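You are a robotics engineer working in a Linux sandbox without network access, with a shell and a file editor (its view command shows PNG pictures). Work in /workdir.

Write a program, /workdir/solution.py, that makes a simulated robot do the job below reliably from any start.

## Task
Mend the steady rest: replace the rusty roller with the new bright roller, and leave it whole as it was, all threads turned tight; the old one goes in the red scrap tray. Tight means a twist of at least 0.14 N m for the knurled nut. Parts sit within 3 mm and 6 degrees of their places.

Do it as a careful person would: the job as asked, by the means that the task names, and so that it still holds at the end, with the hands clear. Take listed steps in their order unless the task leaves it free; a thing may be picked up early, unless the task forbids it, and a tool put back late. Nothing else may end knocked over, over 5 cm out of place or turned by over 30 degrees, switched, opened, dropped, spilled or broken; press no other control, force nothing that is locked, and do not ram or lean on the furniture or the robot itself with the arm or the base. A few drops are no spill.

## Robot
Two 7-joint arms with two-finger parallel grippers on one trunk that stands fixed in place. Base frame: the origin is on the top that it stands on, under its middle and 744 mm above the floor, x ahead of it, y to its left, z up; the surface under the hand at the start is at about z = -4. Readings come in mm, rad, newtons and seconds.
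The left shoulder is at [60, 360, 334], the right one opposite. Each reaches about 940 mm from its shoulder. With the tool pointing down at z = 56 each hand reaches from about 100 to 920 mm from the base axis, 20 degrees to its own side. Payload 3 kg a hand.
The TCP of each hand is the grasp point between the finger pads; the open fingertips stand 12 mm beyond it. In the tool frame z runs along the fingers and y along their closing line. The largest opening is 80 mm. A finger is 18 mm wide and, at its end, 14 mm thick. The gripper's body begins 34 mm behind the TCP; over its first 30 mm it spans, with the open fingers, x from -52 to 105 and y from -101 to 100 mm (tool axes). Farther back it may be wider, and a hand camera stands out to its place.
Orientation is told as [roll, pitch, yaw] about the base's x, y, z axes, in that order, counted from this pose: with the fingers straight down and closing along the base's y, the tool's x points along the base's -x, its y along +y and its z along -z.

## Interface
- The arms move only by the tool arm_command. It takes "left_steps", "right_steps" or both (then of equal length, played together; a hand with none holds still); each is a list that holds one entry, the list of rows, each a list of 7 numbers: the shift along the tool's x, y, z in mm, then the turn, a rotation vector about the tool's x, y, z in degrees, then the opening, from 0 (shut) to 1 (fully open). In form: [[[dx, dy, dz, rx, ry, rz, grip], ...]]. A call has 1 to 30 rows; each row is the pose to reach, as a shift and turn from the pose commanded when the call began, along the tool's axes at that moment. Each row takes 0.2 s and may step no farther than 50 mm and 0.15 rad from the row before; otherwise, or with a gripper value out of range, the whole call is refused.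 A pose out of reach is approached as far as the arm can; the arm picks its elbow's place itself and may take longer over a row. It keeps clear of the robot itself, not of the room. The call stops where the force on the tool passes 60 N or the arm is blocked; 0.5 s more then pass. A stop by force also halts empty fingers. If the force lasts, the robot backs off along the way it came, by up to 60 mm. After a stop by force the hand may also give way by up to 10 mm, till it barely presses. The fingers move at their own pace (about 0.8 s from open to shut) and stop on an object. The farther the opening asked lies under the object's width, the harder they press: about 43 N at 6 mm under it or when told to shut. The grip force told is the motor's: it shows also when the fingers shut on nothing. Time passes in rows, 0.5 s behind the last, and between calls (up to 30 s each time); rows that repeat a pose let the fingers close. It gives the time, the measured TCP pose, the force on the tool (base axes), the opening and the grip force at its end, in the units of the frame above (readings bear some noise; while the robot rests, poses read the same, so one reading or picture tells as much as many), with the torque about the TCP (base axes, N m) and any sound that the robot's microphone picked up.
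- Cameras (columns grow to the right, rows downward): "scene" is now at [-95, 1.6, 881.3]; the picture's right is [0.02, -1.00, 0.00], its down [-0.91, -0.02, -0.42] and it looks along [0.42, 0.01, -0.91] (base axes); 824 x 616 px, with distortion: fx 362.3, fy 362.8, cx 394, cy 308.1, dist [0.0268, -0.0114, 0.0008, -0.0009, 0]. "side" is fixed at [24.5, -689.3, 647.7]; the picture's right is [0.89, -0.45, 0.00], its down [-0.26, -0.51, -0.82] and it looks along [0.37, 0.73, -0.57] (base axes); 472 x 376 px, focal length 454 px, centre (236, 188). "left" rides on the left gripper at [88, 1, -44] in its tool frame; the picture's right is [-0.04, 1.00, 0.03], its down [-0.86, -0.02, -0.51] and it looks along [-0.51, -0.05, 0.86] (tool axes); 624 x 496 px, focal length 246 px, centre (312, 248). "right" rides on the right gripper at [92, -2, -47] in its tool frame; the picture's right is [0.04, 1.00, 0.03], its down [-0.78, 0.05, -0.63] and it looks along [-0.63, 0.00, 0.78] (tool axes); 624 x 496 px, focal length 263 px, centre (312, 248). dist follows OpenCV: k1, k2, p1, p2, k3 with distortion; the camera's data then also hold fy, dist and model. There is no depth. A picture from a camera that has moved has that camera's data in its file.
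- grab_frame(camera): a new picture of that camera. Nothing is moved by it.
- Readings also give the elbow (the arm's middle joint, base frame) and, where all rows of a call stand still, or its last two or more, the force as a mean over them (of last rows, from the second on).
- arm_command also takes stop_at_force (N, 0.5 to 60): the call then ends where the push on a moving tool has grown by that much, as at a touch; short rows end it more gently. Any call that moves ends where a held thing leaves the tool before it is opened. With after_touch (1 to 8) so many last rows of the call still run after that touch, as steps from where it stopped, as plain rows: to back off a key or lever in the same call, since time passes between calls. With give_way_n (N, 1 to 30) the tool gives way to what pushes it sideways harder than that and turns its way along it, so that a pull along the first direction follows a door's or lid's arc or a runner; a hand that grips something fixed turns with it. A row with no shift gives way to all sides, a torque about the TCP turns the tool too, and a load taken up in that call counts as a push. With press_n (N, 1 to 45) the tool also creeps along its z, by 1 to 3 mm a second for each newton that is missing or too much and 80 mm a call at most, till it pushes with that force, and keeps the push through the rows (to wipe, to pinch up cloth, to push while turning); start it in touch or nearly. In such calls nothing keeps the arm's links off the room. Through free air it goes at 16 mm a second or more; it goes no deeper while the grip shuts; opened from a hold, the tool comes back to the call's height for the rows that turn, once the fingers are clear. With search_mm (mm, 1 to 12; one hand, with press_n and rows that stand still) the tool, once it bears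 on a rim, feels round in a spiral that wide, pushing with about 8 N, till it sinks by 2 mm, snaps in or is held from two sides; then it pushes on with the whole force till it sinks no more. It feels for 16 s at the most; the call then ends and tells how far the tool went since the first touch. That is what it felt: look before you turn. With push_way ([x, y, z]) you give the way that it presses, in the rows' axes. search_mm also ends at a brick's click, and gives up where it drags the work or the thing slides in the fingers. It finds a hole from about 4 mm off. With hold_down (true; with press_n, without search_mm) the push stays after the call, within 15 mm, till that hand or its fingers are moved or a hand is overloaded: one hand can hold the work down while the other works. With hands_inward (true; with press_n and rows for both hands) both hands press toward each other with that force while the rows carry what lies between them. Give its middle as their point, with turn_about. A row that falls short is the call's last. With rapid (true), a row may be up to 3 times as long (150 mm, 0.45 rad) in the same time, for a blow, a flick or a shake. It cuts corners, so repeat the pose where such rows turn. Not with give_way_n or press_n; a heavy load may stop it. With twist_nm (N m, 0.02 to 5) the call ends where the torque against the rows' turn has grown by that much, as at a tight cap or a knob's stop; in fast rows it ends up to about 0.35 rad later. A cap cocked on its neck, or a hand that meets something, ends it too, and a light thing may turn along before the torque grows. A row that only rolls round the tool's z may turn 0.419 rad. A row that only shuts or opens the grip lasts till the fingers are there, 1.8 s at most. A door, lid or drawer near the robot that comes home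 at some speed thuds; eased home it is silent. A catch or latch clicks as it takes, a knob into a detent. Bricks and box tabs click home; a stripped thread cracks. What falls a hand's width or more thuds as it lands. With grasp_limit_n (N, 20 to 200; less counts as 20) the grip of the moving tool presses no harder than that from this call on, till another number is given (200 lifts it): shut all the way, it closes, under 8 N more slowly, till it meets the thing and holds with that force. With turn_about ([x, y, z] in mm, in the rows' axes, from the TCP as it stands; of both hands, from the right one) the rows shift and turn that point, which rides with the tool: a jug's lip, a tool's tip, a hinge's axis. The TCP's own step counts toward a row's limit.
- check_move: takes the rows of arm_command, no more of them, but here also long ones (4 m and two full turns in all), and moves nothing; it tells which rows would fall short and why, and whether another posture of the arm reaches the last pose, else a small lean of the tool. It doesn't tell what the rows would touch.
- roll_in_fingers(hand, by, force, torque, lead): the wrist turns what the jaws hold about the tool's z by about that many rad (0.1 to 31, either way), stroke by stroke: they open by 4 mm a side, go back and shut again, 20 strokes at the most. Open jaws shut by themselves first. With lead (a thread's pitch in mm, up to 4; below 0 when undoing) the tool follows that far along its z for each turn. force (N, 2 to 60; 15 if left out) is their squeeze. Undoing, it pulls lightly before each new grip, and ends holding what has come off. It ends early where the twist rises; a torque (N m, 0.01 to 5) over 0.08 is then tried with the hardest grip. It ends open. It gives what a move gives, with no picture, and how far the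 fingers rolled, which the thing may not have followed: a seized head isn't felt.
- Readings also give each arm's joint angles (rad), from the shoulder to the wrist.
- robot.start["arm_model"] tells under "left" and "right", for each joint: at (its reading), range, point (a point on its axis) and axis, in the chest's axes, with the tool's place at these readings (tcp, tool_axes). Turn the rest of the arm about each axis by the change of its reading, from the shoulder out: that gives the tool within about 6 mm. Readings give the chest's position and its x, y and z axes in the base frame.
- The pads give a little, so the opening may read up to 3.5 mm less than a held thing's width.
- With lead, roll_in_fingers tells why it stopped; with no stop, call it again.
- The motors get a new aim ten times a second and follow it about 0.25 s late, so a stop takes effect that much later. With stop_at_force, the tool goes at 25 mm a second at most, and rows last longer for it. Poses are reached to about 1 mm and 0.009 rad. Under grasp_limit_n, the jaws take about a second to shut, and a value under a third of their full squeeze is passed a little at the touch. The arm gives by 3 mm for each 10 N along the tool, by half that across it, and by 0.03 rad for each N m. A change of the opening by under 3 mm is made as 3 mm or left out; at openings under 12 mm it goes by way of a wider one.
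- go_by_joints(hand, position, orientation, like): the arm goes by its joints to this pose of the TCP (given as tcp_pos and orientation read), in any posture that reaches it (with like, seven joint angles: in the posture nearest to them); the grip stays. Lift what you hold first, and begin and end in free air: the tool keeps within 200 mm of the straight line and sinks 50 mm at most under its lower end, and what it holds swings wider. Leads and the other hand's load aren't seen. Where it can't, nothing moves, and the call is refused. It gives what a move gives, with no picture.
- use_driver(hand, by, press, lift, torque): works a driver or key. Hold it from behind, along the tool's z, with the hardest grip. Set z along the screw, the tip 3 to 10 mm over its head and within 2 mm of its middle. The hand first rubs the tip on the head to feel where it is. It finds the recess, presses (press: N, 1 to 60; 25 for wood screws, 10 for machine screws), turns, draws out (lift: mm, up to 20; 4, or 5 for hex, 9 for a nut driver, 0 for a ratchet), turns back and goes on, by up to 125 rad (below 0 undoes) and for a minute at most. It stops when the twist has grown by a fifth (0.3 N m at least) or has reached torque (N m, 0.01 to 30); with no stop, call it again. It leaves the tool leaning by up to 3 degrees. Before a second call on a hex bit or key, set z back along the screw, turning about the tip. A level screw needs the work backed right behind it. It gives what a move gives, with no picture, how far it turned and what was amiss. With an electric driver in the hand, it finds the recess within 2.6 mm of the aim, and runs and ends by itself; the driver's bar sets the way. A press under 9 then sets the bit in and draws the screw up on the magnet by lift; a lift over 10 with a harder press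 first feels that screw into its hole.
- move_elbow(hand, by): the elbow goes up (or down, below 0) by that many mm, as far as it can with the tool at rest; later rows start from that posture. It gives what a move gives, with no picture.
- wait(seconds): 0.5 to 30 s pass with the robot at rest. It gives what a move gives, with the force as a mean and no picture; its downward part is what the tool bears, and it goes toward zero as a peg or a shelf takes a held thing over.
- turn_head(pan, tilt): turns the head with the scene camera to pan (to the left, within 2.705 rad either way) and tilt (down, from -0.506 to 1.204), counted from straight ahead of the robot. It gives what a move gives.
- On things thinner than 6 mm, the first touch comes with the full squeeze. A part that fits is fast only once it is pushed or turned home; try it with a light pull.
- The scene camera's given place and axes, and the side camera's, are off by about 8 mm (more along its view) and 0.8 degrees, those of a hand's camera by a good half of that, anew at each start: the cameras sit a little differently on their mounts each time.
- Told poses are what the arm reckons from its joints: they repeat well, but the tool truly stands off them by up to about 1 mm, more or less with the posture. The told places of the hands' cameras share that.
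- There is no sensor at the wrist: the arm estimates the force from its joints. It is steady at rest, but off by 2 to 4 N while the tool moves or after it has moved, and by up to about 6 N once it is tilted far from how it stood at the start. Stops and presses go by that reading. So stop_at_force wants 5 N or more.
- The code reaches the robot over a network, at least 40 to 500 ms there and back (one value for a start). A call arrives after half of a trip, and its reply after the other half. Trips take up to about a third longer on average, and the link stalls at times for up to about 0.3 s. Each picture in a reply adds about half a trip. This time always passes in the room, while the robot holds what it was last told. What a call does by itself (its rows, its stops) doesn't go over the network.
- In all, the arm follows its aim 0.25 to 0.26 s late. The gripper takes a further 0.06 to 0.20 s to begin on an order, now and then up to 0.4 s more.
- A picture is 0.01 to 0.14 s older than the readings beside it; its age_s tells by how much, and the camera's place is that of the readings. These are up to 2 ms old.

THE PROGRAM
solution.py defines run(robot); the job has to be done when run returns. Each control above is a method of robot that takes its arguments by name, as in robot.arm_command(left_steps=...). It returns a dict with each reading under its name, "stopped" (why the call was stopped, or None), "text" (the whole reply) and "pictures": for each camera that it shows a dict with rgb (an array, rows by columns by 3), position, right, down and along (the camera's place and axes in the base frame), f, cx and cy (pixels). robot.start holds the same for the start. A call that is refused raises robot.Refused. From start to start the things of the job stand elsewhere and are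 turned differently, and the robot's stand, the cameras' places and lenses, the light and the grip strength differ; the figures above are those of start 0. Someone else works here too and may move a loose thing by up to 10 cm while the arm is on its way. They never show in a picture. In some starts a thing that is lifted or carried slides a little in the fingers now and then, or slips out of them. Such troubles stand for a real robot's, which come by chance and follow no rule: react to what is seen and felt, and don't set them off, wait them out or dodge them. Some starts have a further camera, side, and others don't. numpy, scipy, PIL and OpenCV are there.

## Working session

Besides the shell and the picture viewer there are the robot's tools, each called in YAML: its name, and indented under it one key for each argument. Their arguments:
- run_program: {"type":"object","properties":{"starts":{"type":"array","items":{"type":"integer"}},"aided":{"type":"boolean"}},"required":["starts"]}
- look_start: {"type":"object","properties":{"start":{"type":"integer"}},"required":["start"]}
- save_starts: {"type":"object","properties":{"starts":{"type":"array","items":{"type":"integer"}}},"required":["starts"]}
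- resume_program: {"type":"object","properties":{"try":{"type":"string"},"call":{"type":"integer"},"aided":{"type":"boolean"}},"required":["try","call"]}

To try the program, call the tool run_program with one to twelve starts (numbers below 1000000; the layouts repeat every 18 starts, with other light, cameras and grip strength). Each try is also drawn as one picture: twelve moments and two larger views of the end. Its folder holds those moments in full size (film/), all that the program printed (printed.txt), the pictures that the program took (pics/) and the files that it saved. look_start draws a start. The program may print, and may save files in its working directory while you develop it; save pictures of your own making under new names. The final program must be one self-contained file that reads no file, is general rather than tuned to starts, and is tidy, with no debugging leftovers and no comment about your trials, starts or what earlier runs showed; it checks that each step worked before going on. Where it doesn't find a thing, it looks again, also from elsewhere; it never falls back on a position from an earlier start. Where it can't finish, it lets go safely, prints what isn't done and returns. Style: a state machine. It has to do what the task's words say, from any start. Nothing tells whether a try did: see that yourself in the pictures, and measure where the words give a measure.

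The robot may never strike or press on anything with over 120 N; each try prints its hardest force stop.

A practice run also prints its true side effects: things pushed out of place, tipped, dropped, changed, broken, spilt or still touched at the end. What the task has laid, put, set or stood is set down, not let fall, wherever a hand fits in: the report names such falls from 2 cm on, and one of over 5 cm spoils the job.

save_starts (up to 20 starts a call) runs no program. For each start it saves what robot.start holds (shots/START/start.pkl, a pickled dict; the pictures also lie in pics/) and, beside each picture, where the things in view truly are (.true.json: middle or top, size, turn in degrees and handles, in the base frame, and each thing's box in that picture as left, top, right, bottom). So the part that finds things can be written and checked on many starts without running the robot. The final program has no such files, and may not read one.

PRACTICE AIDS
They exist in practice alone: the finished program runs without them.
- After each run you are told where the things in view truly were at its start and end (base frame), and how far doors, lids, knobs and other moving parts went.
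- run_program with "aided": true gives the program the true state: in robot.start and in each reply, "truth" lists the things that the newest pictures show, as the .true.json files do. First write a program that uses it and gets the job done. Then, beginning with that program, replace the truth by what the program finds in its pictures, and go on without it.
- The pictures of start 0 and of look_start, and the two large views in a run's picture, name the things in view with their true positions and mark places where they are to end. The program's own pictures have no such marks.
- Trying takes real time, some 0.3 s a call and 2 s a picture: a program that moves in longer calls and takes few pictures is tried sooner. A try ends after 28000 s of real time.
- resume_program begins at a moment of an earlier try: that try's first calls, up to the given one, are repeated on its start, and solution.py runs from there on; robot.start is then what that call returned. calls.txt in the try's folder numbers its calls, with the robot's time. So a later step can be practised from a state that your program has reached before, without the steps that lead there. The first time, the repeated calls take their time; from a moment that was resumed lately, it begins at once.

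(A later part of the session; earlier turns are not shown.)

```bash
cd /workdir && wc -l src/* && cat src/0_doc.txt src/a_base.py src/d1_arm.py
```

```text
    7 src/0_doc.txt
   90 src/a_base.py
  113 src/b_view.py
  158 src/c1_fit.py
  197 src/c2_things.py
  197 src/d1_arm.py
  111 src/d2_bench.py
  598 src/e_job.py
   55 src/z_dev.py
 1526 total
"""Mends the steady rest: swaps its rusty roller for the new one and turns all its nuts tight.

The head's camera finds the things roughly. A hand's camera is calibrated on the steady rest itself and then
measures each part by its outline. A state machine takes the nut, the collar and the rusty roller off the stud,
sets the rusty roller in the scrap tray and stacks the new roller, the collar and the nut. After each step it
chooses the next one from where the parts are, so a part that was moved or dropped is looked for and taken again.
"""
import itertools
from contextlib import suppress
from enum import Enum, auto

import cv2
import numpy as np
from scipy import ndimage
from scipy.optimize import least_squares
from scipy.spatial.transform import Rotation

HANDS = ("left", "right")
SIDE = {"left": 1.0, "right": -1.0}
SHOULDER = {"left": np.array([60.0, 360.0]), "right": np.array([60.0, -360.0])}
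FINGERS_DOWN = np.diag([-1.0, 1.0, -1.0])
UP = np.array([0.0, 0.0, 1.0])
FULL_OPENING = 80.0
FINGERTIP = 12.0       # how far the fingertips stand beyond the TCP
WRIST_MIDDLE, WRIST_HALF_RANGE = -0.785, 2.86  # of the last joint
LEAST_TURN = 0.014     # the wrist does not follow smaller turns
WRIST_REACH = (245.0, 740.0)
HAND_LENGTH = 207.0    # from the wrist to the TCP


class Trouble(Exception):
    """A step did not work."""


class OutOfReach(Trouble):
    """No hand can get there."""


class Slipped(Trouble):
    """The held part has left the fingers."""


# ---------------------------------------------------------------- geometry

def wrap(angle):
    return (angle + np.pi) % (2 * np.pi) - np.pi


def heading(angle):
    return np.stack([np.cos(angle), np.sin(angle)], axis=-1)


def bearing(vector):
    return np.arctan2(vector[1], vector[0])


def distance(a, b):
    """Distance as seen from above."""
    return float(np.hypot(a[0] - b[0], a[1] - b[1]))


def turned(points, angle):
    """Plane points turned about the origin."""
    c, s = np.cos(angle), np.sin(angle)
    return np.asarray(points) @ np.array([[c, s], [-s, c]])


def at_height(xy, z):
    xy = np.asarray(xy, float)[..., :2]
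    return np.concatenate([xy, np.broadcast_to(z, xy.shape[:-1])[..., None]], axis=-1)


def tool_axes(yaw, lean=0.0):
    """Fingers down, leant about their closing line (camera side up), then turned about the vertical."""
    return Rotation.from_euler("xyz", [0.0, lean, yaw]).as_matrix() @ FINGERS_DOWN


def yaw_of(axes):
    return np.arctan2(-axes[0, 1], axes[1, 1])


class Grid:
    """A level raster: rows run along the base's x, columns along its y."""

    def __init__(self, centre, half, step):
        self.step = step
        count = np.round(np.broadcast_to(half, 2) / step).astype(int)
        self.origin = np.asarray(centre, float)[:2] - count * step
        self.shape = tuple(2 * count + 1)
        self.xy = self.origin + step * np.moveaxis(np.indices(self.shape), 0, -1)

    def cell(self, points):
        index = np.round((np.asarray(points)[..., :2] - self.origin) / self.step).astype(int)
        index = np.clip(index, 0, np.array(self.shape) - 1)
        return index[..., 0], index[..., 1]


# ---------------------------------------------------------------- arms

def hand_outline(opening):
    """Points on the underside of the fingers, the gripper's body and its camera, in the tool frame."""
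    points = []
    for side in (-1, 1):
        for x in (-9, 0, 9):
            points += [(x, side * (opening / 2 + out), z) for out, z in
                       ((0, FINGERTIP), (7, FINGERTIP), (14, FINGERTIP), (22, -8), (32, -18), (42, -28))]
    points += [(x, y, -34) for x in np.linspace(-52, 52, 7) for y in np.linspace(-101, 101, 12)]
    points += [(x, y, -34) for x in np.linspace(66, 105, 4) for y in np.linspace(-33, 33, 5)]
    points += [(x, y, -64) for x in (-65, 0, 65) for y in (-110, -55, 0, 55, 110)]
    points += [(125, y, -55) for y in (-33, 0, 33)]
    return np.array(points, float)


def clear_of_robot(place):
    """The place, moved ahead as far as a hand needs to turn freely beside the trunk and the arms' feet."""
    beside = min(abs(place[1] - axis[1]) for axis in SHOULDER.values())
    return np.array([max(place[0], 190.0, SHOULDER["left"][0] + np.sqrt(max(285 ** 2 - beside ** 2, 0))), place[1]])


def between(a, b, step):
    """Points from a, which is left out, to b."""
    return np.linspace(a, b, int(np.ceil(np.linalg.norm(b - a) / step)) + 1)[1:]


class Link:
    """The robot and its newest readings."""

    def __init__(self, robot):
        self.robot = robot
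        self.readings = robot.start

    def call(self, control, **arguments):
        reply = getattr(self.robot, control)(**arguments)
        if "left_tcp_pos" in reply:
            self.readings = reply
        return reply


class Arm:
    """One arm, moved in the base frame."""

    def __init__(self, link, name):
        self.link, self.name = link, name
        self.asked_opening = FULL_OPENING
        self.load = None  # the part between the fingers

    def read(self, what):
        return np.array(self.link.readings[f"{self.name}_{what}"], float)

    @property
    def position(self):
        return self.read("tcp_pos")

    @property
    def axes(self):
        return Rotation.from_euler("xyz", self.read("orientation")).as_matrix() @ FINGERS_DOWN

    @property
    def opening(self):
        return float(self.read("opening"))

    @property
    def twist(self):
        return float(self.read("wrist_torque")[2])

    def room_to_turn(self, way):
        return WRIST_HALF_RANGE + way * SIDE[self.name] * (self.read("joint angles")[6] - WRIST_MIDDLE)

    def reach_to_spare(self, target, axes):
        """Roughly how far the wrist stays from being too near to the shoulder or too far from it."""
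        away = distance(target - HAND_LENGTH * axes[:, 2], SHOULDER[self.name])
        return min(away - WRIST_REACH[0], WRIST_REACH[1] - away)

    def outline(self):
        points = hand_outline(self.opening)
        if self.load is None:
            return points
        rim = self.opening / 2 * heading(np.linspace(0, 2 * np.pi, 12, endpoint=False))
        return np.vstack([points, at_height(np.vstack([rim, [0, 0]]), FINGERTIP + 8)])

    def send(self, rows, **options):
        """Plays rows of shift and turn; raises Slipped if the held part is gone afterwards."""
        rows = [[*map(float, row), self.asked_opening / FULL_OPENING] for row in rows]
        reply = self.link.call("arm_command", **{f"{self.name}_steps": [rows]}, **options)
        if self.load is not None and ("left the tool" in (reply["stopped"] or "") or self.opening < 5):
            raise Slipped(f"the {self.load.name} has slipped out of the fingers")
        return reply

    def rows_through(self, poses):
        """Base-frame poses as rows from the present pose, their turns kept continuous past half a turn."""
        position, axes = self.position, self.axes
        rows, before = [], np.zeros(3)
        for aim, aim_axes in poses:
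            turn = Rotation.from_matrix(axes.T @ aim_axes).as_rotvec()
            long_way = turn * (1 - 2 * np.pi / max(np.linalg.norm(turn), 1e-9))
            before = min((turn, long_way), key=lambda option: np.linalg.norm(option - before))
            rows.append([*(axes.T @ (aim - position)), *np.degrees(before)])
        return rows

    def can_follow(self, way, then=()):
        """Whether the arm can go along the way, and then through a few more poses."""
        picks = np.unique(np.linspace(0, len(way) - 1, 30 - len(then)).round().astype(int))
        rows = [[*map(float, row), self.asked_opening / FULL_OPENING]
                for row in self.rows_through([*(way[i] for i in picks), *then])]
        reply = self.link.call("check_move", **{f"{self.name}_steps": [rows]})
        return "would fall short" not in reply["text"]

    def line(self, aim, axes=None, step=15.0, **options):
        """A short straight move in one call."""
        position, start = self.position, self.axes
        shift = start.T @ (aim - position)
        turn = np.zeros(3) if axes is None else Rotation.from_matrix(start.T @ axes).as_rotvec()
        turn *= np.linalg.norm(turn) > LEAST_TURN
        count = int(np.clip(np.ceil(max(np.linalg.norm(shift) / step, np.linalg.norm(turn) / 0.12)), 1, 30))
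        last = np.concatenate([shift, np.degrees(turn)])
        return self.send([last * (i + 1) / count for i in range(count)], **options)

    def settle(self, aim, axes):
        """Takes out what a move has left of its error."""
        for _ in range(3):
            askew = Rotation.from_matrix(self.axes.T @ axes).magnitude()
            if np.linalg.norm(aim - self.position) > 0.4 or askew > LEAST_TURN:
                self.line(aim, axes)

    def jaws(self, opening, force=200):
        self.asked_opening = float(np.clip(opening, 0.0, FULL_OPENING))
        self.send([np.zeros(6)] * 2, grasp_limit_n=force)

    def grip(self):
        """Meets the part gently, then holds it firmly."""
        if self.asked_opening > 0:
            self.jaws(0, force=20)
            self.jaws(0)

    def ground_track(self, aim, yaw, lean):
        """Places and tool axes that lead to the aim, ahead of the robot and within the wrist's range."""
        start, axes = self.position[:2], self.axes
        shoulder, start_yaw = SHOULDER[self.name], yaw_of(axes)
        swing = wrap(bearing(aim - shoulder) - bearing(start - shoulder))
        to_middle = swing + SIDE[self.name] * (WRIST_MIDDLE - self.read("joint angles")[6])
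        turn = to_middle + wrap(yaw - start_yaw - to_middle)
        start_tilt = Rotation.from_matrix(tool_axes(start_yaw).T @ axes).as_rotvec()
        end_tilt = np.array([0.0, lean, 0.0])
        first, last = clear_of_robot(start), clear_of_robot(aim)
        count = int(max(distance(first, last) / 15, (abs(turn) + np.linalg.norm(end_tilt - start_tilt)) / 0.13)) + 2
        track = [(place, axes) for place in between(first, start, 15)[::-1]]
        for t in np.linspace(0, 1, count):
            tilt = Rotation.from_rotvec((1 - t) * start_tilt + t * end_tilt).as_matrix()
            track.append((clear_of_robot((1 - t) * first + t * last), tool_axes(start_yaw + t * turn) @ tilt))
        return track + [(place, tool_axes(yaw, lean)) for place in between(last, aim, 15)]

    def route(self, terrain, aim, yaw, lean=0.0, margin=14.0):
        """Poses that lead to the aim over all obstacles."""
        start, outline = self.position, self.outline()
        track = self.ground_track(aim[:2], yaw, lean)
        floors = [margin - terrain.clearance(at_height(place, 0.0) + outline @ axes.T) for place, axes in track]
        heights = np.maximum(ndimage.maximum_filter1d(floors, 3), np.linspace(start[2], aim[2], len(track)))
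        heights = np.minimum(np.maximum.accumulate(heights), np.maximum.accumulate(heights[::-1])[::-1])
        poses = [(start, track[0][1])]
        for (place, axes), height in zip(track + track[-1:], [*heights, aim[2]]):
            corner = at_height(place, height)
            poses += [(point, axes) for point in [*between(poses[-1][0], corner, 17)[:-1], corner]]
        return poses[1:]

    def travel(self, terrain, aim, yaw, lean=0.0):
        """Goes through free air to the aim."""
        axes = tool_axes(yaw, lean)
        for _ in range(3):
            poses = self.route(terrain, aim, yaw, lean)
            for first in range(0, len(poses), 30):
                stretch = poses[first:first + 30]
                reply = self.send(self.rows_through(stretch))
                if "force" in (reply["stopped"] or ""):
                    raise Trouble(f"the {self.name} hand met something on its way")
                if reply["stopped"] or np.linalg.norm(self.position - stretch[-1][0]) > 10:
                    break
            if np.linalg.norm(self.position - aim) < 4 and Rotation.from_matrix(self.axes.T @ axes).magnitude() < 0.05:
                return
        raise Trouble(f"the {self.name} hand did not get to {np.round(aim)}")

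    def unwind(self, terrain):
        """Brings an upper arm that has wound itself round back to its easy posture, high above the bench."""
        if abs(self.read("joint angles")[2]) < 1.2:
            return
        side = SIDE[self.name]
        home = [380.0, 300.0 * side, 340.0]
        with suppress(Trouble):
            self.travel(terrain, np.array(home), 0.0)
        if self.position[2] > 280:
            with suppress(self.link.robot.Refused):
                self.link.call("go_by_joints", hand=self.name, position=home, orientation=[0, 0, 0],
                               like=[-0.2 * side, -0.6, 0, 2.5, 0, 1.2, 0])
```

```bash
cd /workdir && sed -n 1,420p src/e_job.py
```

```text
# ---------------------------------------------------------------- the job

SEEN = 0.72          # share of an outline that has to be found to believe a fit
TIGHT = 0.14         # twist (N m) that a nut has to bear
TWIST_DOUBT = 0.16   # how far a single reading of the twist may be off
SNUG = 0.08          # a nut that takes less twist than this runs free
CLOCKWISE = 1.0      # seen from above, about the tool's z
SIDE_GAP = 7.0       # room between each open finger and the part
MOST_SETBACKS = 14
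HEAD_LOOKS = [(0.0, 1.15), (0.45, 1.1), (-0.45, 1.1), (0.0, 0.9)]
LEANS = (0.0, 0.2, 0.33, -0.3, 0.45, 0.57, 0.66, 0.77)


class State(Enum):
    SURVEY = auto()
    MEASURE = auto()
    CHOOSE = auto()
    SEARCH = auto()
    UNSCREW = auto()
    PICK_UP = auto()
    LAY_ASIDE = auto()
    SCRAP = auto()
    FIT = auto()
    TIGHTEN = auto()
    FINISH = auto()
    DONE = auto()


class Job:
    """The state machine. Each state's method does one step, checks it and returns the next state."""

    def __init__(self, robot):
        self.link = Link(robot)
        self.arms = [Arm(self.link, "right"), Arm(self.link, "left")]  # in the order of preference
        self.greys = {name: grey_point(picture["rgb"]) for name, picture in robot.start["pictures"].items()}
        self.mounts = {}
        self.bench = Bench()
        self.overview = None     # the head's first good picture
        self.part = None         # the part being worked on
        self.hold = None         # the held part's pose in the tool frame
        self.loose_nuts = []     # the studs whose nuts are not yet known to be tight
        self.setbacks = 0

    def run(self):
        state = State.SURVEY
        while state is not State.DONE:
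            try:
                state = getattr(self, state.name.lower())()
            except (Trouble, self.link.robot.Refused) as trouble:
                print(f"{state.name}: {trouble}")
                state = self.after_setback(trouble)

    def after_setback(self, trouble):
        if isinstance(trouble, Slipped):
            self.part.place, self.arm.load = Place.LOST, None
            self.part.pose = Pose(at_height(self.arm.position, self.bench.level))
        self.setbacks += 1
        if self.setbacks > MOST_SETBACKS:
            return State.FINISH
        return State.SURVEY if self.bench.worn is None else State.CHOOSE

    # ------------------------------------------------------------ looking

    def picture(self, camera, tool=None):
        picture = self.link.call("grab_frame", camera=camera)["pictures"][camera]
        return View(picture, self.greys[camera], tool, self.mounts.get(camera))

    def look(self):
        view = self.picture(self.arm.name, (self.arm.position, self.arm.axes, self.arm.opening))
        if self.arm.load:
            self.see_hold(view)
            view.loaded = True
        return view

    def look_down_on(self, place, arms=None):
        """A view from high above a place on the bench."""
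        place = np.array(place[:2])
        for axis in SHOULDER.values():
            place = axis + (place - axis) * max(1.0, 240 / distance(place, axis))
        self.hover(at_height(place, self.bench.level + 140), leans=(0.3, 0.45, 0.0), arms=arms)
        return self.look()

    def overviews(self):
        """Pictures of the whole bench with the arms out of the way, each with the head turned differently."""
        for arm in self.arms:
            self.park(arm)
        for pan, tilt in HEAD_LOOKS:
            self.link.call("turn_head", pan=pan, tilt=tilt)
            yield self.picture("scene")

    def spot(self, what, finder):
        for view in self.overviews():
            found = finder(view)
            if found is not None:
                return found
        raise Trouble(f"the {what} is not to be seen")

    def spot_rest_again(self):
        bench = self.bench
        rough = self.spot("steady rest", lambda view: spot_rest(view, bench.shape, bench.level))
        bench.rest = Pose(rough.origin, rough.axes, bench.scale)

    def calibrate_hand(self):
        """Looks at the steady rest from all round, which tells its pose and how the hand's camera sits."""
        arm, bench = self.arm, self.bench
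        arm.jaws(FULL_OPENING)
        views, middle = [], bench.rest.origin[:2]
        for twist, lean, height in ((-1.2, 0, 170), (0.2, 0.4, 130), (1.6, 0, 120), (2.7, 0.4, 150), (0.8, 0, 200)):
            yaw = bearing(middle - SHOULDER[arm.name]) - SIDE[arm.name] * twist
            aim = at_height(middle + (30 + 60 * lean) * heading(yaw), height)
            if arm.can_follow(arm.route(bench, aim, yaw, lean)):
                arm.travel(bench, aim, yaw, lean)
                views.append(self.look())
        rest, mount = calibrate(views, bench.shape, bench.rest, bool(self.mounts)) if len(views) > 2 else (None, None)
        if rest is None or rest.support < 0.8:
            self.spot_rest_again()
            raise Trouble("the views of the steady rest do not agree")
        bench.rest, self.mounts[arm.name] = rest, mount
        return views

    def track_rest(self, view):
        bench = self.bench
        rest = fit([view], bench.shape, bench.rest, [3, 3, 0.4, 0, 0, 0.03], (12, 6, 4, 2.5))[0]
        if rest.support < 0.5:
            self.spot_rest_again()
            view = self.look_down_on(bench.rest.origin, [self.arm])
            bench.rest = fit([view], bench.shape, bench.rest, [15, 15, 0, 0, 0, 0.1], (22, 14, 14, 8, 4, 2.5))[0]
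            raise Trouble("the steady rest was not where it had been")
        bench.rest = rest

    def see_loose(self, view, centre, half):
        """The part's pose if this view shows it lying within half of the centre, else None."""
        bench, part = self.bench, self.part
        guesses = spot_parts(view, part.kind, bench.scale, bench.level, centre, half, count=12)
        poses = []
        for guess in [guess for guess in guesses if bench.in_the_open(view, part, guess)][:4]:
            guess.origin[2] += TRAY_FLOOR * (bench.outside_tray(guess.origin) < 0)
            poses.append(fit_near(view, part.kind, guess, [4, 4]))
        return max((pose for pose in poses if pose.support > SEEN), key=lambda pose: pose.support, default=None)

    def see_on_stud(self, view, kind, stud=None):
        """The pose of a part of this kind if the view shows it on the stud, at whatever height, else None."""
        guesses = [(kind, height) for height in np.arange(kind.seat, STUD_TOP + 1, 2.5)]
        guesses += [(SEATED_NUT, NUT.seat)] * (kind is NUT)
        poses = [fit([view], shape, self.bench.on_stud(height, stud), [0.3, 0.3, 3])[0] for shape, height in guesses]
        return max((pose for pose in poses if pose.support > 0.55), key=lambda pose: pose.support, default=None)

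    def see_hold(self, view):
        """Measures how the part sits in the fingers."""
        tcp, axes, _ = view.tool
        guess = Pose(tcp + axes @ self.hold.origin, axes @ self.hold.axes, self.bench.scale)
        pose = fit_near(view, self.part.kind, guess, [0.7, 0.7, 5, 0, 0.1], axes)
        if pose.support > SEEN:
            self.hold = Pose((pose.origin - tcp) @ axes, axes.T @ pose.axes)
        self.hold.support = pose.support

    # ------------------------------------------------------------ moving

    def park(self, arm):
        aim = np.array([300.0, 640.0 * SIDE[arm.name], 330.0])
        if np.linalg.norm(arm.position - aim) > 20:
            arm.travel(self.bench, aim, 0.3 * SIDE[arm.name])

    def take_arm(self, arm):
        if arm is not self.arm:
            self.park(self.arm)
            self.arm = arm
        if not arm.load:
            arm.unwind(self.bench)

    def yaws_with_room(self, arm, target, opening, lean):
        """The yaws at which the hand has room at the target, the roomiest and most natural first."""
        outline, costs = hand_outline(opening), {}
        outline = outline[np.linalg.norm(outline[:, :2], axis=1) > 18]
        for twist in np.radians(np.arange(-90, 166, 15)):
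            yaw = bearing(target[:2] - SHOULDER[arm.name]) - SIDE[arm.name] * twist
            axes = tool_axes(yaw, lean)
            points, spare = target + outline @ axes.T, arm.reach_to_spare(target, axes)
            if spare > 0 and self.bench.has_room(points, 2.0, self.part):
                room = sum(self.bench.has_room(points, pad, self.part) for pad in (6.0, 10.0))
                costs[yaw] = abs(twist) - room - 0.03 * min(spare, 40)
        return sorted(costs, key=costs.get)

    def hover(self, target, opening=FULL_OPENING, above=0.0, leans=(0.0,), arms=None):
        """Brings a hand over the target so that it can go straight down to it. Returns the tool's axes."""
        arms = arms or ([self.arm] if self.arm.load else self.arms)
        for lean in leans:
            for arm in arms:
                yaws = self.yaws_with_room(arm, target, opening, lean)
                for yaw in yaws[:2] + yaws[3:12:4]:
                    self.take_arm(arm)
                    axes, aim = tool_axes(yaw, lean), target + above * UP
                    way = arm.route(self.bench, aim, yaw, lean)
                    if arm.can_follow(way, [(target, axes), (aim + 20 * UP, axes)]):
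                        if arm.name not in self.mounts:
                            self.calibrate_hand()
                        arm.travel(self.bench, aim, yaw, lean)
                        return axes
        raise OutOfReach(f"no hand gets to {np.round(target)}")

    def hover_over_stud(self, kind, stud=None):
        seat = self.bench.on_stud(kind.seat, stud)
        above = self.bench.scale * (STUD_TOP - kind.seat) + 24
        return self.hover(self.grip_point(kind, seat), self.wide(kind), above, arms=[self.arm])

    def wide(self, kind):
        return 2 * (self.bench.scale * kind.radius + SIDE_GAP)

    def grip_point(self, kind, pose, axes=FINGERS_DOWN):
        """Where the TCP holds a part, with the fingertips just short of its underside."""
        height = self.bench.scale * kind.height
        lowest = FINGERTIP * abs(axes[2, 2]) + 9 * abs(axes[2, 0])
        grip = max(lowest + 1.8, height - 1)
        return at_height(pose.origin - (grip - height / 2) * axes[:, 2], pose.origin[2] + grip)

    def lower(self, aim, axes, force=8.0, clear=10.0):
        """Lines up over the aim and goes straight down until there or until a touch. Returns how far short it is.

        No touch is expected until the TCP is less than clear above the aim.
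        """
        arm = self.arm
        if arm.position[2] - aim[2] > clear + 4:
            if distance(arm.position, aim) > 1.5:
                arm.line(at_height(aim, arm.position[2]), axes)
            if arm.line(aim + clear * UP, axes, step=4.0, stop_at_force=force)["stopped"]:
                return arm.position[2] - aim[2]
        arm.settle(at_height(aim, arm.position[2]), axes)
        arm.line(aim, step=1.5, stop_at_force=force)
        return arm.position[2] - aim[2]

    def lift(self, height):
        """Goes straight up until the TCP is this high over the bench, without tugging at anything."""
        aim = at_height(self.arm.position, self.bench.level + height)
        if aim[2] > self.arm.position[2]:
            self.arm.line(aim, step=5.0, stop_at_force=14.0)
        return self.arm.position[2] > aim[2] - 5

    def lift_off_stud(self):
        return self.lift(self.bench.scale * STUD_TOP + 30)

    def fingers_fit(self, kind):
        return -4.5 < self.arm.opening - 2 * self.bench.scale * kind.radius < 1.8

    def begin_hold(self, pose):
        arm, part = self.arm, self.part
        if not self.fingers_fit(part.kind):
            arm.jaws(self.wide(part.kind))
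            part.place = Place.LOST
            raise Trouble(f"the fingers did not close on the {part.name}")
        self.hold = Pose((pose.origin - arm.position) @ arm.axes, arm.axes.T @ pose.axes)
        arm.load, part.place = part, Place.HAND

    def let_go(self, place):
        arm, part = self.arm, self.part
        part.pose = Pose(arm.position + arm.axes @ self.hold.origin, scale=self.bench.scale)
        arm.load, part.place = None, place
        arm.jaws(arm.opening + 9)

    def resting_point(self, floor, axes):
        """Where the TCP is when the held part rests on this point of a level surface."""
        rim = self.bench.scale * self.part.kind.radius * np.linalg.norm((axes @ self.hold.axes)[:2, 2])
        return floor + rim * UP - axes @ self.hold.origin

    def set_down(self, floor, axes):
        """Lowers the held part until it bears on the surface, and lets go."""
        short = self.lower(self.resting_point(floor, axes) - 5 * UP, axes, force=6.0)
        if short > 12:
            raise Trouble(f"something is in the way under the {self.part.name}")
        self.arm.line(self.arm.position + 1.0 * UP)
        self.let_go(Place.LOOSE)
        self.part.pose.origin[2] = floor[2]
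        self.lift(70)

    def grip_nut(self, stud):
        """Shuts the fingers on the nut on a stud. Returns how far the nut is above its seat."""
        arm, bench = self.arm, self.bench
        around = np.linalg.norm(arm.position - self.grip_point(NUT, bench.on_stud(NUT.seat, stud))) < 16
        if not around:
            self.hover_over_stud(NUT, stud)
        arm.jaws(self.wide(NUT))
        view = self.look()
        self.track_rest(view)
        nut, seat = self.see_on_stud(view, NUT, stud), bench.on_stud(NUT.seat, stud)
        lowest = self.grip_point(NUT, seat)
        proud = around * (arm.position[2] - lowest[2]) if nut is None else nut.origin[2] - seat.origin[2]
        back = max(0.7 - arm.room_to_turn(CLOCKWISE), 0) - max(0.7 - arm.room_to_turn(-CLOCKWISE), 0)
        if self.lower(lowest + max(proud, 1.0) * UP, tool_axes(yaw_of(arm.axes) + back)) < 2.5:
            arm.grip()
            if self.fingers_fit(NUT):
                return proud
            arm.jaws(self.wide(NUT))
        if nut is None and stud == bench.worn:
            bench.nut.place, bench.nut.pose = Place.LOST, seat
        self.lift_off_stud()
        raise Trouble("the fingers did not get hold of the nut")

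    def starts_thread(self):
        """Turns the held nut clockwise under a light push. Returns whether it then stands a light pull."""
        arm = self.arm
        turn = np.degrees(np.clip(arm.room_to_turn(CLOCKWISE) - 0.2, 0.0, 1.5))
        arm.send([[0, 0, 0, 0, 0, turn * share] for share in np.linspace(0, 1, 15)], press_n=6)
        place = arm.position
        if not arm.line(place + 7 * UP, step=0.5, stop_at_force=9.0)["stopped"]:
            return False
        arm.line(place + 0.5 * UP)
        return True

    def roll(self, way):
        """Spins the nut stroke by stroke for as long as it runs free. Returns why that stopped, if it did."""
        reply = self.link.call("roll_in_fingers", hand=self.arm.name, by=31 * way, force=30, torque=SNUG,
                               lead=float(way * PITCH * self.bench.scale))
        self.arm.asked_opening = self.arm.opening
        return reply["stopped"] or ""

    def break_loose(self, push):
        """Undoes the first, stiff part of the nut's turn. Returns whether the steady rest turned along instead."""
        self.grip_nut(self.bench.worn)
        yaw = self.bench.rest.yaw
        rows = [[0, 0, 0, 0, 0, -CLOCKWISE * max(angle, 0)] for angle in range(-5, 16)]
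        self.arm.send(rows, **({"press_n": push} if push else {}))
        self.track_rest(self.look())
        return abs(wrap(self.bench.rest.yaw - yaw)) > 0.07

    def try_twist(self, push):
        """Twists the nut on by a few degrees and lets go. Returns the twist that fell off then."""
        arm, place = self.arm, self.arm.position
        options = {"press_n": push, "hold_down": True} if push else {}
        arm.grip()
        if push:
            arm.send([np.zeros(6)] * 6, **options)
        slack = arm.twist
        for _ in range(3):
            if arm.twist - slack < TIGHT + TWIST_DOUBT and self.fingers_fit(NUT):
                arm.send([[0, 0, 0, 0, 0, 1.2 * CLOCKWISE]] * 3, **options)
        loaded = arm.twist
        arm.jaws(self.wide(NUT))
        twist = loaded - arm.twist
        arm.settle(at_height(arm.position, place[2]), arm.axes)
        return twist

    def bears_twist(self):
        """Twists the nut on, never back, until enough readings show it tight; False if it runs free."""
        twists = []
        for push in (0,) * 8 + (8, 0, 0, 16, 0, 0, 0):
            twists.append(self.try_twist(push))
            if any(np.mean(twists[-n:]) >= TIGHT + TWIST_DOUBT / n for n in range(1, len(twists) + 1)):
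                return True
            if len(twists) >= 4 and max(twists[-3:]) < SNUG / 2:
                break
        return False

    # ------------------------------------------------------------ states

    def survey(self):
        """Finds the steady rest, the tray and the leaflet with the head's camera."""
        bench = self.bench
        for view in self.overviews():
            rest, tray = spot_rest(view, bench.shape, bench.level), spot_tray(view, bench.level)
            leaflet = None if rest is None else spot_leaflet(view, bench.level, rest)
            if tray is not None and leaflet is not None:
                bench.rest, bench.tray, bench.leaflet = rest, tray, leaflet
                self.overview = view
                return State.MEASURE
        raise Trouble("the steady rest, the tray or the leaflet is not to be seen")

    def measure(self):
        """Measures the steady rest from close by, finds its rusty roller and corrects the head's camera."""
        bench, view = self.bench, self.overview
        rust = rust_on_studs(self.calibrate_hand(), bench.rest)
        if rust.max() < 2 * np.median(rust) + 0.08:
            raise Trouble("no roller looks rusty")
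        error = bench.rest.origin - spot_rest(view, bench.shape, bench.level).origin
        self.mounts["scene"] = np.concatenate([error @ view.told_axes, np.zeros(3)])
        view.remount(self.mounts["scene"])
        bench.tray, bench.leaflet = spot_tray(view, bench.level), bench.leaflet + error[:2]
        bench.clutter = spot_clutter(view, bench.grid, bench.level)
        bench.worn = int(rust.argmax())
        bench.shape.stack([() if stud == bench.worn else STACK for stud in range(3)])
        self.loose_nuts = [(bench.worn + i) % 3 for i in range(3)]
        return State.CHOOSE

    def choose(self):
        """Picks the next step from where the parts are."""
        bench = self.bench
        if self.arm.load:
            if bench.old.place is not Place.TRAY:
                return State.SCRAP if self.part is bench.old else State.LAY_ASIDE
            return State.FIT
        lost = [part for part in bench.parts if part.place is Place.LOST]
        waiting = [part for part in bench.parts if part.place is not part.goal]
        if lost:
            self.part = lost[0]
            return State.SEARCH
        if bench.old in bench.stacked():
            self.part = bench.stacked()[-1]
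            return State.UNSCREW if self.part is bench.nut else State.PICK_UP
        if waiting:
            self.part = waiting[0]
            return State.PICK_UP
        self.part = bench.nut
        return State.TIGHTEN if self.loose_nuts else State.FINISH

    def places_to_search(self):
        bench, part = self.bench, self.part
        views = itertools.islice(self.overviews(), 2)
        if part.pose is None:
            views = itertools.chain([self.overview], views)
        else:
            yield part.pose.origin
        for view in views:
            tray = spot_tray(view, bench.level)
            if part is bench.old and tray is not None:
                bench.tray = tray
                yield tray[0]
            guesses = spot_parts(view, part.kind, bench.scale, bench.level, count=30)
            yield from [guess.origin for guess in guesses if bench.in_the_open(view, part, guess)][:3]
        yield from bench.rest.origin[:2] + 230 * AROUND

    def search(self):
```

```bash
cd /workdir && sed -n 421,900p src/e_job.py
```

```text
        """Looks for a part: on the stud, where it was last, where the head's camera suggests, and all around."""
        bench, part = self.bench, self.part
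        self.arm.jaws(max(self.arm.opening, self.wide(part.kind)))
        if part.pose is not None and distance(part.pose.origin, bench.on_stud(0).origin) < 40:
            self.hover_over_stud(part.kind)
            view = self.look()
            self.track_rest(view)
            pose = self.see_on_stud(view, part.kind)
            if pose is not None:
                seated = part is bench.nut or pose.origin[2] < bench.on_stud(part.kind.seat).origin[2] + 2
                part.pose, part.place = pose, Place.STUD if seated else Place.CAUGHT
                return State.CHOOSE
        for place in self.places_to_search():
            try:
                pose = self.see_loose(self.look_down_on(place), place, 160)
            except OutOfReach:
                continue
            if pose is not None:
                scrapped = part is bench.old and bench.outside_tray(pose.origin) < -15
                part.pose, part.place = pose, Place.TRAY if scrapped else Place.LOOSE
                return State.CHOOSE
        self.setbacks += MOST_SETBACKS // 2
        raise Trouble(f"the {part.name} is not to be found")

    def unscrew(self):
        """Breaks the nut loose, spins it off its thread and lifts it off the stud."""
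        push = 8  # keeps the steady rest from turning on the bench, but takes from the fingers' hold
        for _ in range(10):
            self.grip_nut(self.bench.worn)
            reason = self.roll(-CLOCKWISE)
            if "twist" in reason:
                push = min(push + 12, 40) if self.break_loose(push) else 0
            elif "come off" in reason:
                self.arm.jaws(0)
                self.begin_hold(Pose(self.arm.position - 15 * UP))
                if self.lift_off_stud():
                    return State.CHOOSE
                self.let_go(Place.STUD)
        raise Trouble("the nut does not come off")

    def pick_up(self):
        """Takes the part off the stud or up from where it lies, looking at it again on the way down."""
        bench, part = self.bench, self.part
        if part.place is Place.LOOSE:
            axes = self.hover(self.grip_point(part.kind, part.pose) + 2 * UP, self.wide(part.kind), 60, LEANS)
        else:
            axes = self.hover_over_stud(part.kind)
        self.arm.jaws(self.wide(part.kind))
        view = self.look()
        if part.place is Place.LOOSE:
            pose = self.see_loose(view, part.pose.origin, 20) or self.see_loose(view, part.pose.origin, 130)
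            if pose is not None and distance(pose.origin, part.pose.origin) > 8:
                part.pose = pose
                raise Trouble(f"the {part.name} has moved")
        else:
            self.track_rest(view)
            part.pose = bench.on_stud(part.kind.seat)
            pose = self.see_on_stud(view, part.kind)
        if pose is not None and self.lower(self.grip_point(part.kind, pose, axes), axes) < 2.5:
            pose = fit_near(self.look(), part.kind, pose, [2, 2])
            if pose.support > 0.5:
                self.arm.settle(self.grip_point(part.kind, pose, axes), axes)
                self.arm.grip()
                was = part.place
                self.begin_hold(pose)
                if self.lift(45) if was is Place.LOOSE else self.lift_off_stud():
                    return State.CHOOSE
                self.let_go(was)
        part.place = Place.LOST
        raise Trouble(f"the {part.name} could not be taken")

    def lay_aside(self):
        """Sets the held part down, level, on a bare place."""
        bench, part = self.bench, self.part
        self.look()
        lean = float(np.clip(np.arcsin(self.hold.axes[0, 2]), min(LEANS) - 0.05, max(LEANS)))
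        for spot in bench.free_spots(SHOULDER[self.arm.name]):
            floor = at_height(spot, bench.level)
            try:
                axes = self.hover(floor + 18 * UP, self.wide(part.kind), 50, [lean if abs(lean) > 0.05 else 0.0])
            except OutOfReach:
                continue
            bench.clutter |= np.linalg.norm(bench.grid.xy - spot, axis=-1) < 20
            self.set_down(floor, axes)
            return State.CHOOSE
        raise Trouble(f"there is no place for the {part.name}")

    def hover_over_tray(self):
        """Looks at the tray and hovers over its middle, or else over another place in it. Returns that place."""
        bench = self.bench
        expected = bench.tray[0]
        bench.tray = (spot_tray(self.look_down_on(expected), bench.level, expected, 220)
                      or self.spot("tray", lambda view: spot_tray(view, bench.level)))
        middle = bench.tray[0]
        if distance(middle, expected) > 25:
            raise Trouble("the tray has moved")
        shoulder = min(SHOULDER.values(), key=lambda axis: distance(axis, middle))
        line = middle + np.arange(0.0, 50.0, 2.0)[:, None] * heading(bearing(middle - shoulder))
        farthest = line[max(np.sum(bench.outside_tray(line) < -31) - 1, 0)]
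        for lean, spot in itertools.product(LEANS, (middle, farthest)):
            floor = at_height(spot, bench.level + TRAY_FLOOR)
            with suppress(OutOfReach):
                return floor, self.hover(floor + (17 + 16 * abs(lean)) * UP, self.arm.opening + 8, 45, [lean])
        raise OutOfReach("the hand does not get into the tray")

    def scrap(self):
        """Sets the rusty roller down in the tray."""
        try:
            floor, axes = self.hover_over_tray()
        except OutOfReach:
            self.arms.sort(key=lambda arm: arm is self.arm)
            self.setbacks += 3
            return State.LAY_ASIDE
        view, points = self.look(), floor + at_height(20 * AROUND[None], 0.0)
        if np.any(view.shows(points) & (tints(view.colours(view.project(points)))[0] < 0.25)):
            raise Trouble("the tray is not under the hand")
        self.set_down(floor, axes)
        self.part.place = Place.LOST
        return State.CHOOSE

    def fit(self):
        """Puts the held part over the stud and down to its seat, or starts the nut on its thread."""
        arm, bench, part = self.arm, self.bench, self.part
        if self.hold.tilt > 0.1:
            return State.LAY_ASIDE
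        axes = self.hover_over_stud(part.kind)
        self.track_rest(self.look())
        if self.hold.support < SEEN or self.hold.tilt > 0.1:
            self.setbacks += 1
            return State.LAY_ASIDE
        depth = THREAD_START if part is bench.nut else part.kind.seat
        aim = bench.on_stud(depth).origin - axes @ self.hold.origin
        short = self.lower(aim - 5 * UP, axes, 6.0, clear=bench.scale * (STUD_TOP - depth) + 9) - 5
        for _ in range(2):
            if short > 2.0:
                arm.send([np.zeros(6)] * 15, press_n=12, search_mm=3)
                short = arm.position[2] - aim[2]
        if part is bench.nut and self.starts_thread():
            arm.load, part.place = None, Place.STUD
            self.roll(CLOCKWISE)
        elif (part is bench.nut or short > 2.0) and self.lift_off_stud():
            raise Trouble(f"the {part.name} does not go onto the stud")
        else:
            self.let_go(Place.LOST)
        return State.CHOOSE

    def tighten(self):
        """Runs the next nut down until it is on its seat and bears the full twist."""
        stud = self.loose_nuts[0]
        for attempt in range(6):
            if attempt:
                self.roll(CLOCKWISE)
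            if self.grip_nut(stud) < 2.5 and self.bears_twist():
                self.loose_nuts.remove(stud)
                self.lift_off_stud()
                return State.CHOOSE
        self.arm.jaws(self.wide(NUT))
        self.setbacks += 3
        raise Trouble("a nut does not turn tight")

    def finish(self):
        """Lets go, takes the hands clear and tells what is not done."""
        steps = [self.lay_aside] if self.arm.load else []
        for step in steps + [lambda arm=arm: self.park(arm) for arm in self.arms]:
            try:
                step()
            except (Trouble, self.link.robot.Refused) as trouble:
                print(f"FINISH: {trouble}")
                self.arm.load = None
        open_points = [f"the {part.name} is {part.place.value}" for part in self.bench.parts if part.place is not part.goal]
        if self.loose_nuts:
            open_points.append(f"{len(self.loose_nuts)} of the nuts are not known to be tight")
        print("Not done: " + "; ".join(open_points) if open_points else "The steady rest is mended.")
        return State.DONE


def run(robot):
    Job(robot).run()
```

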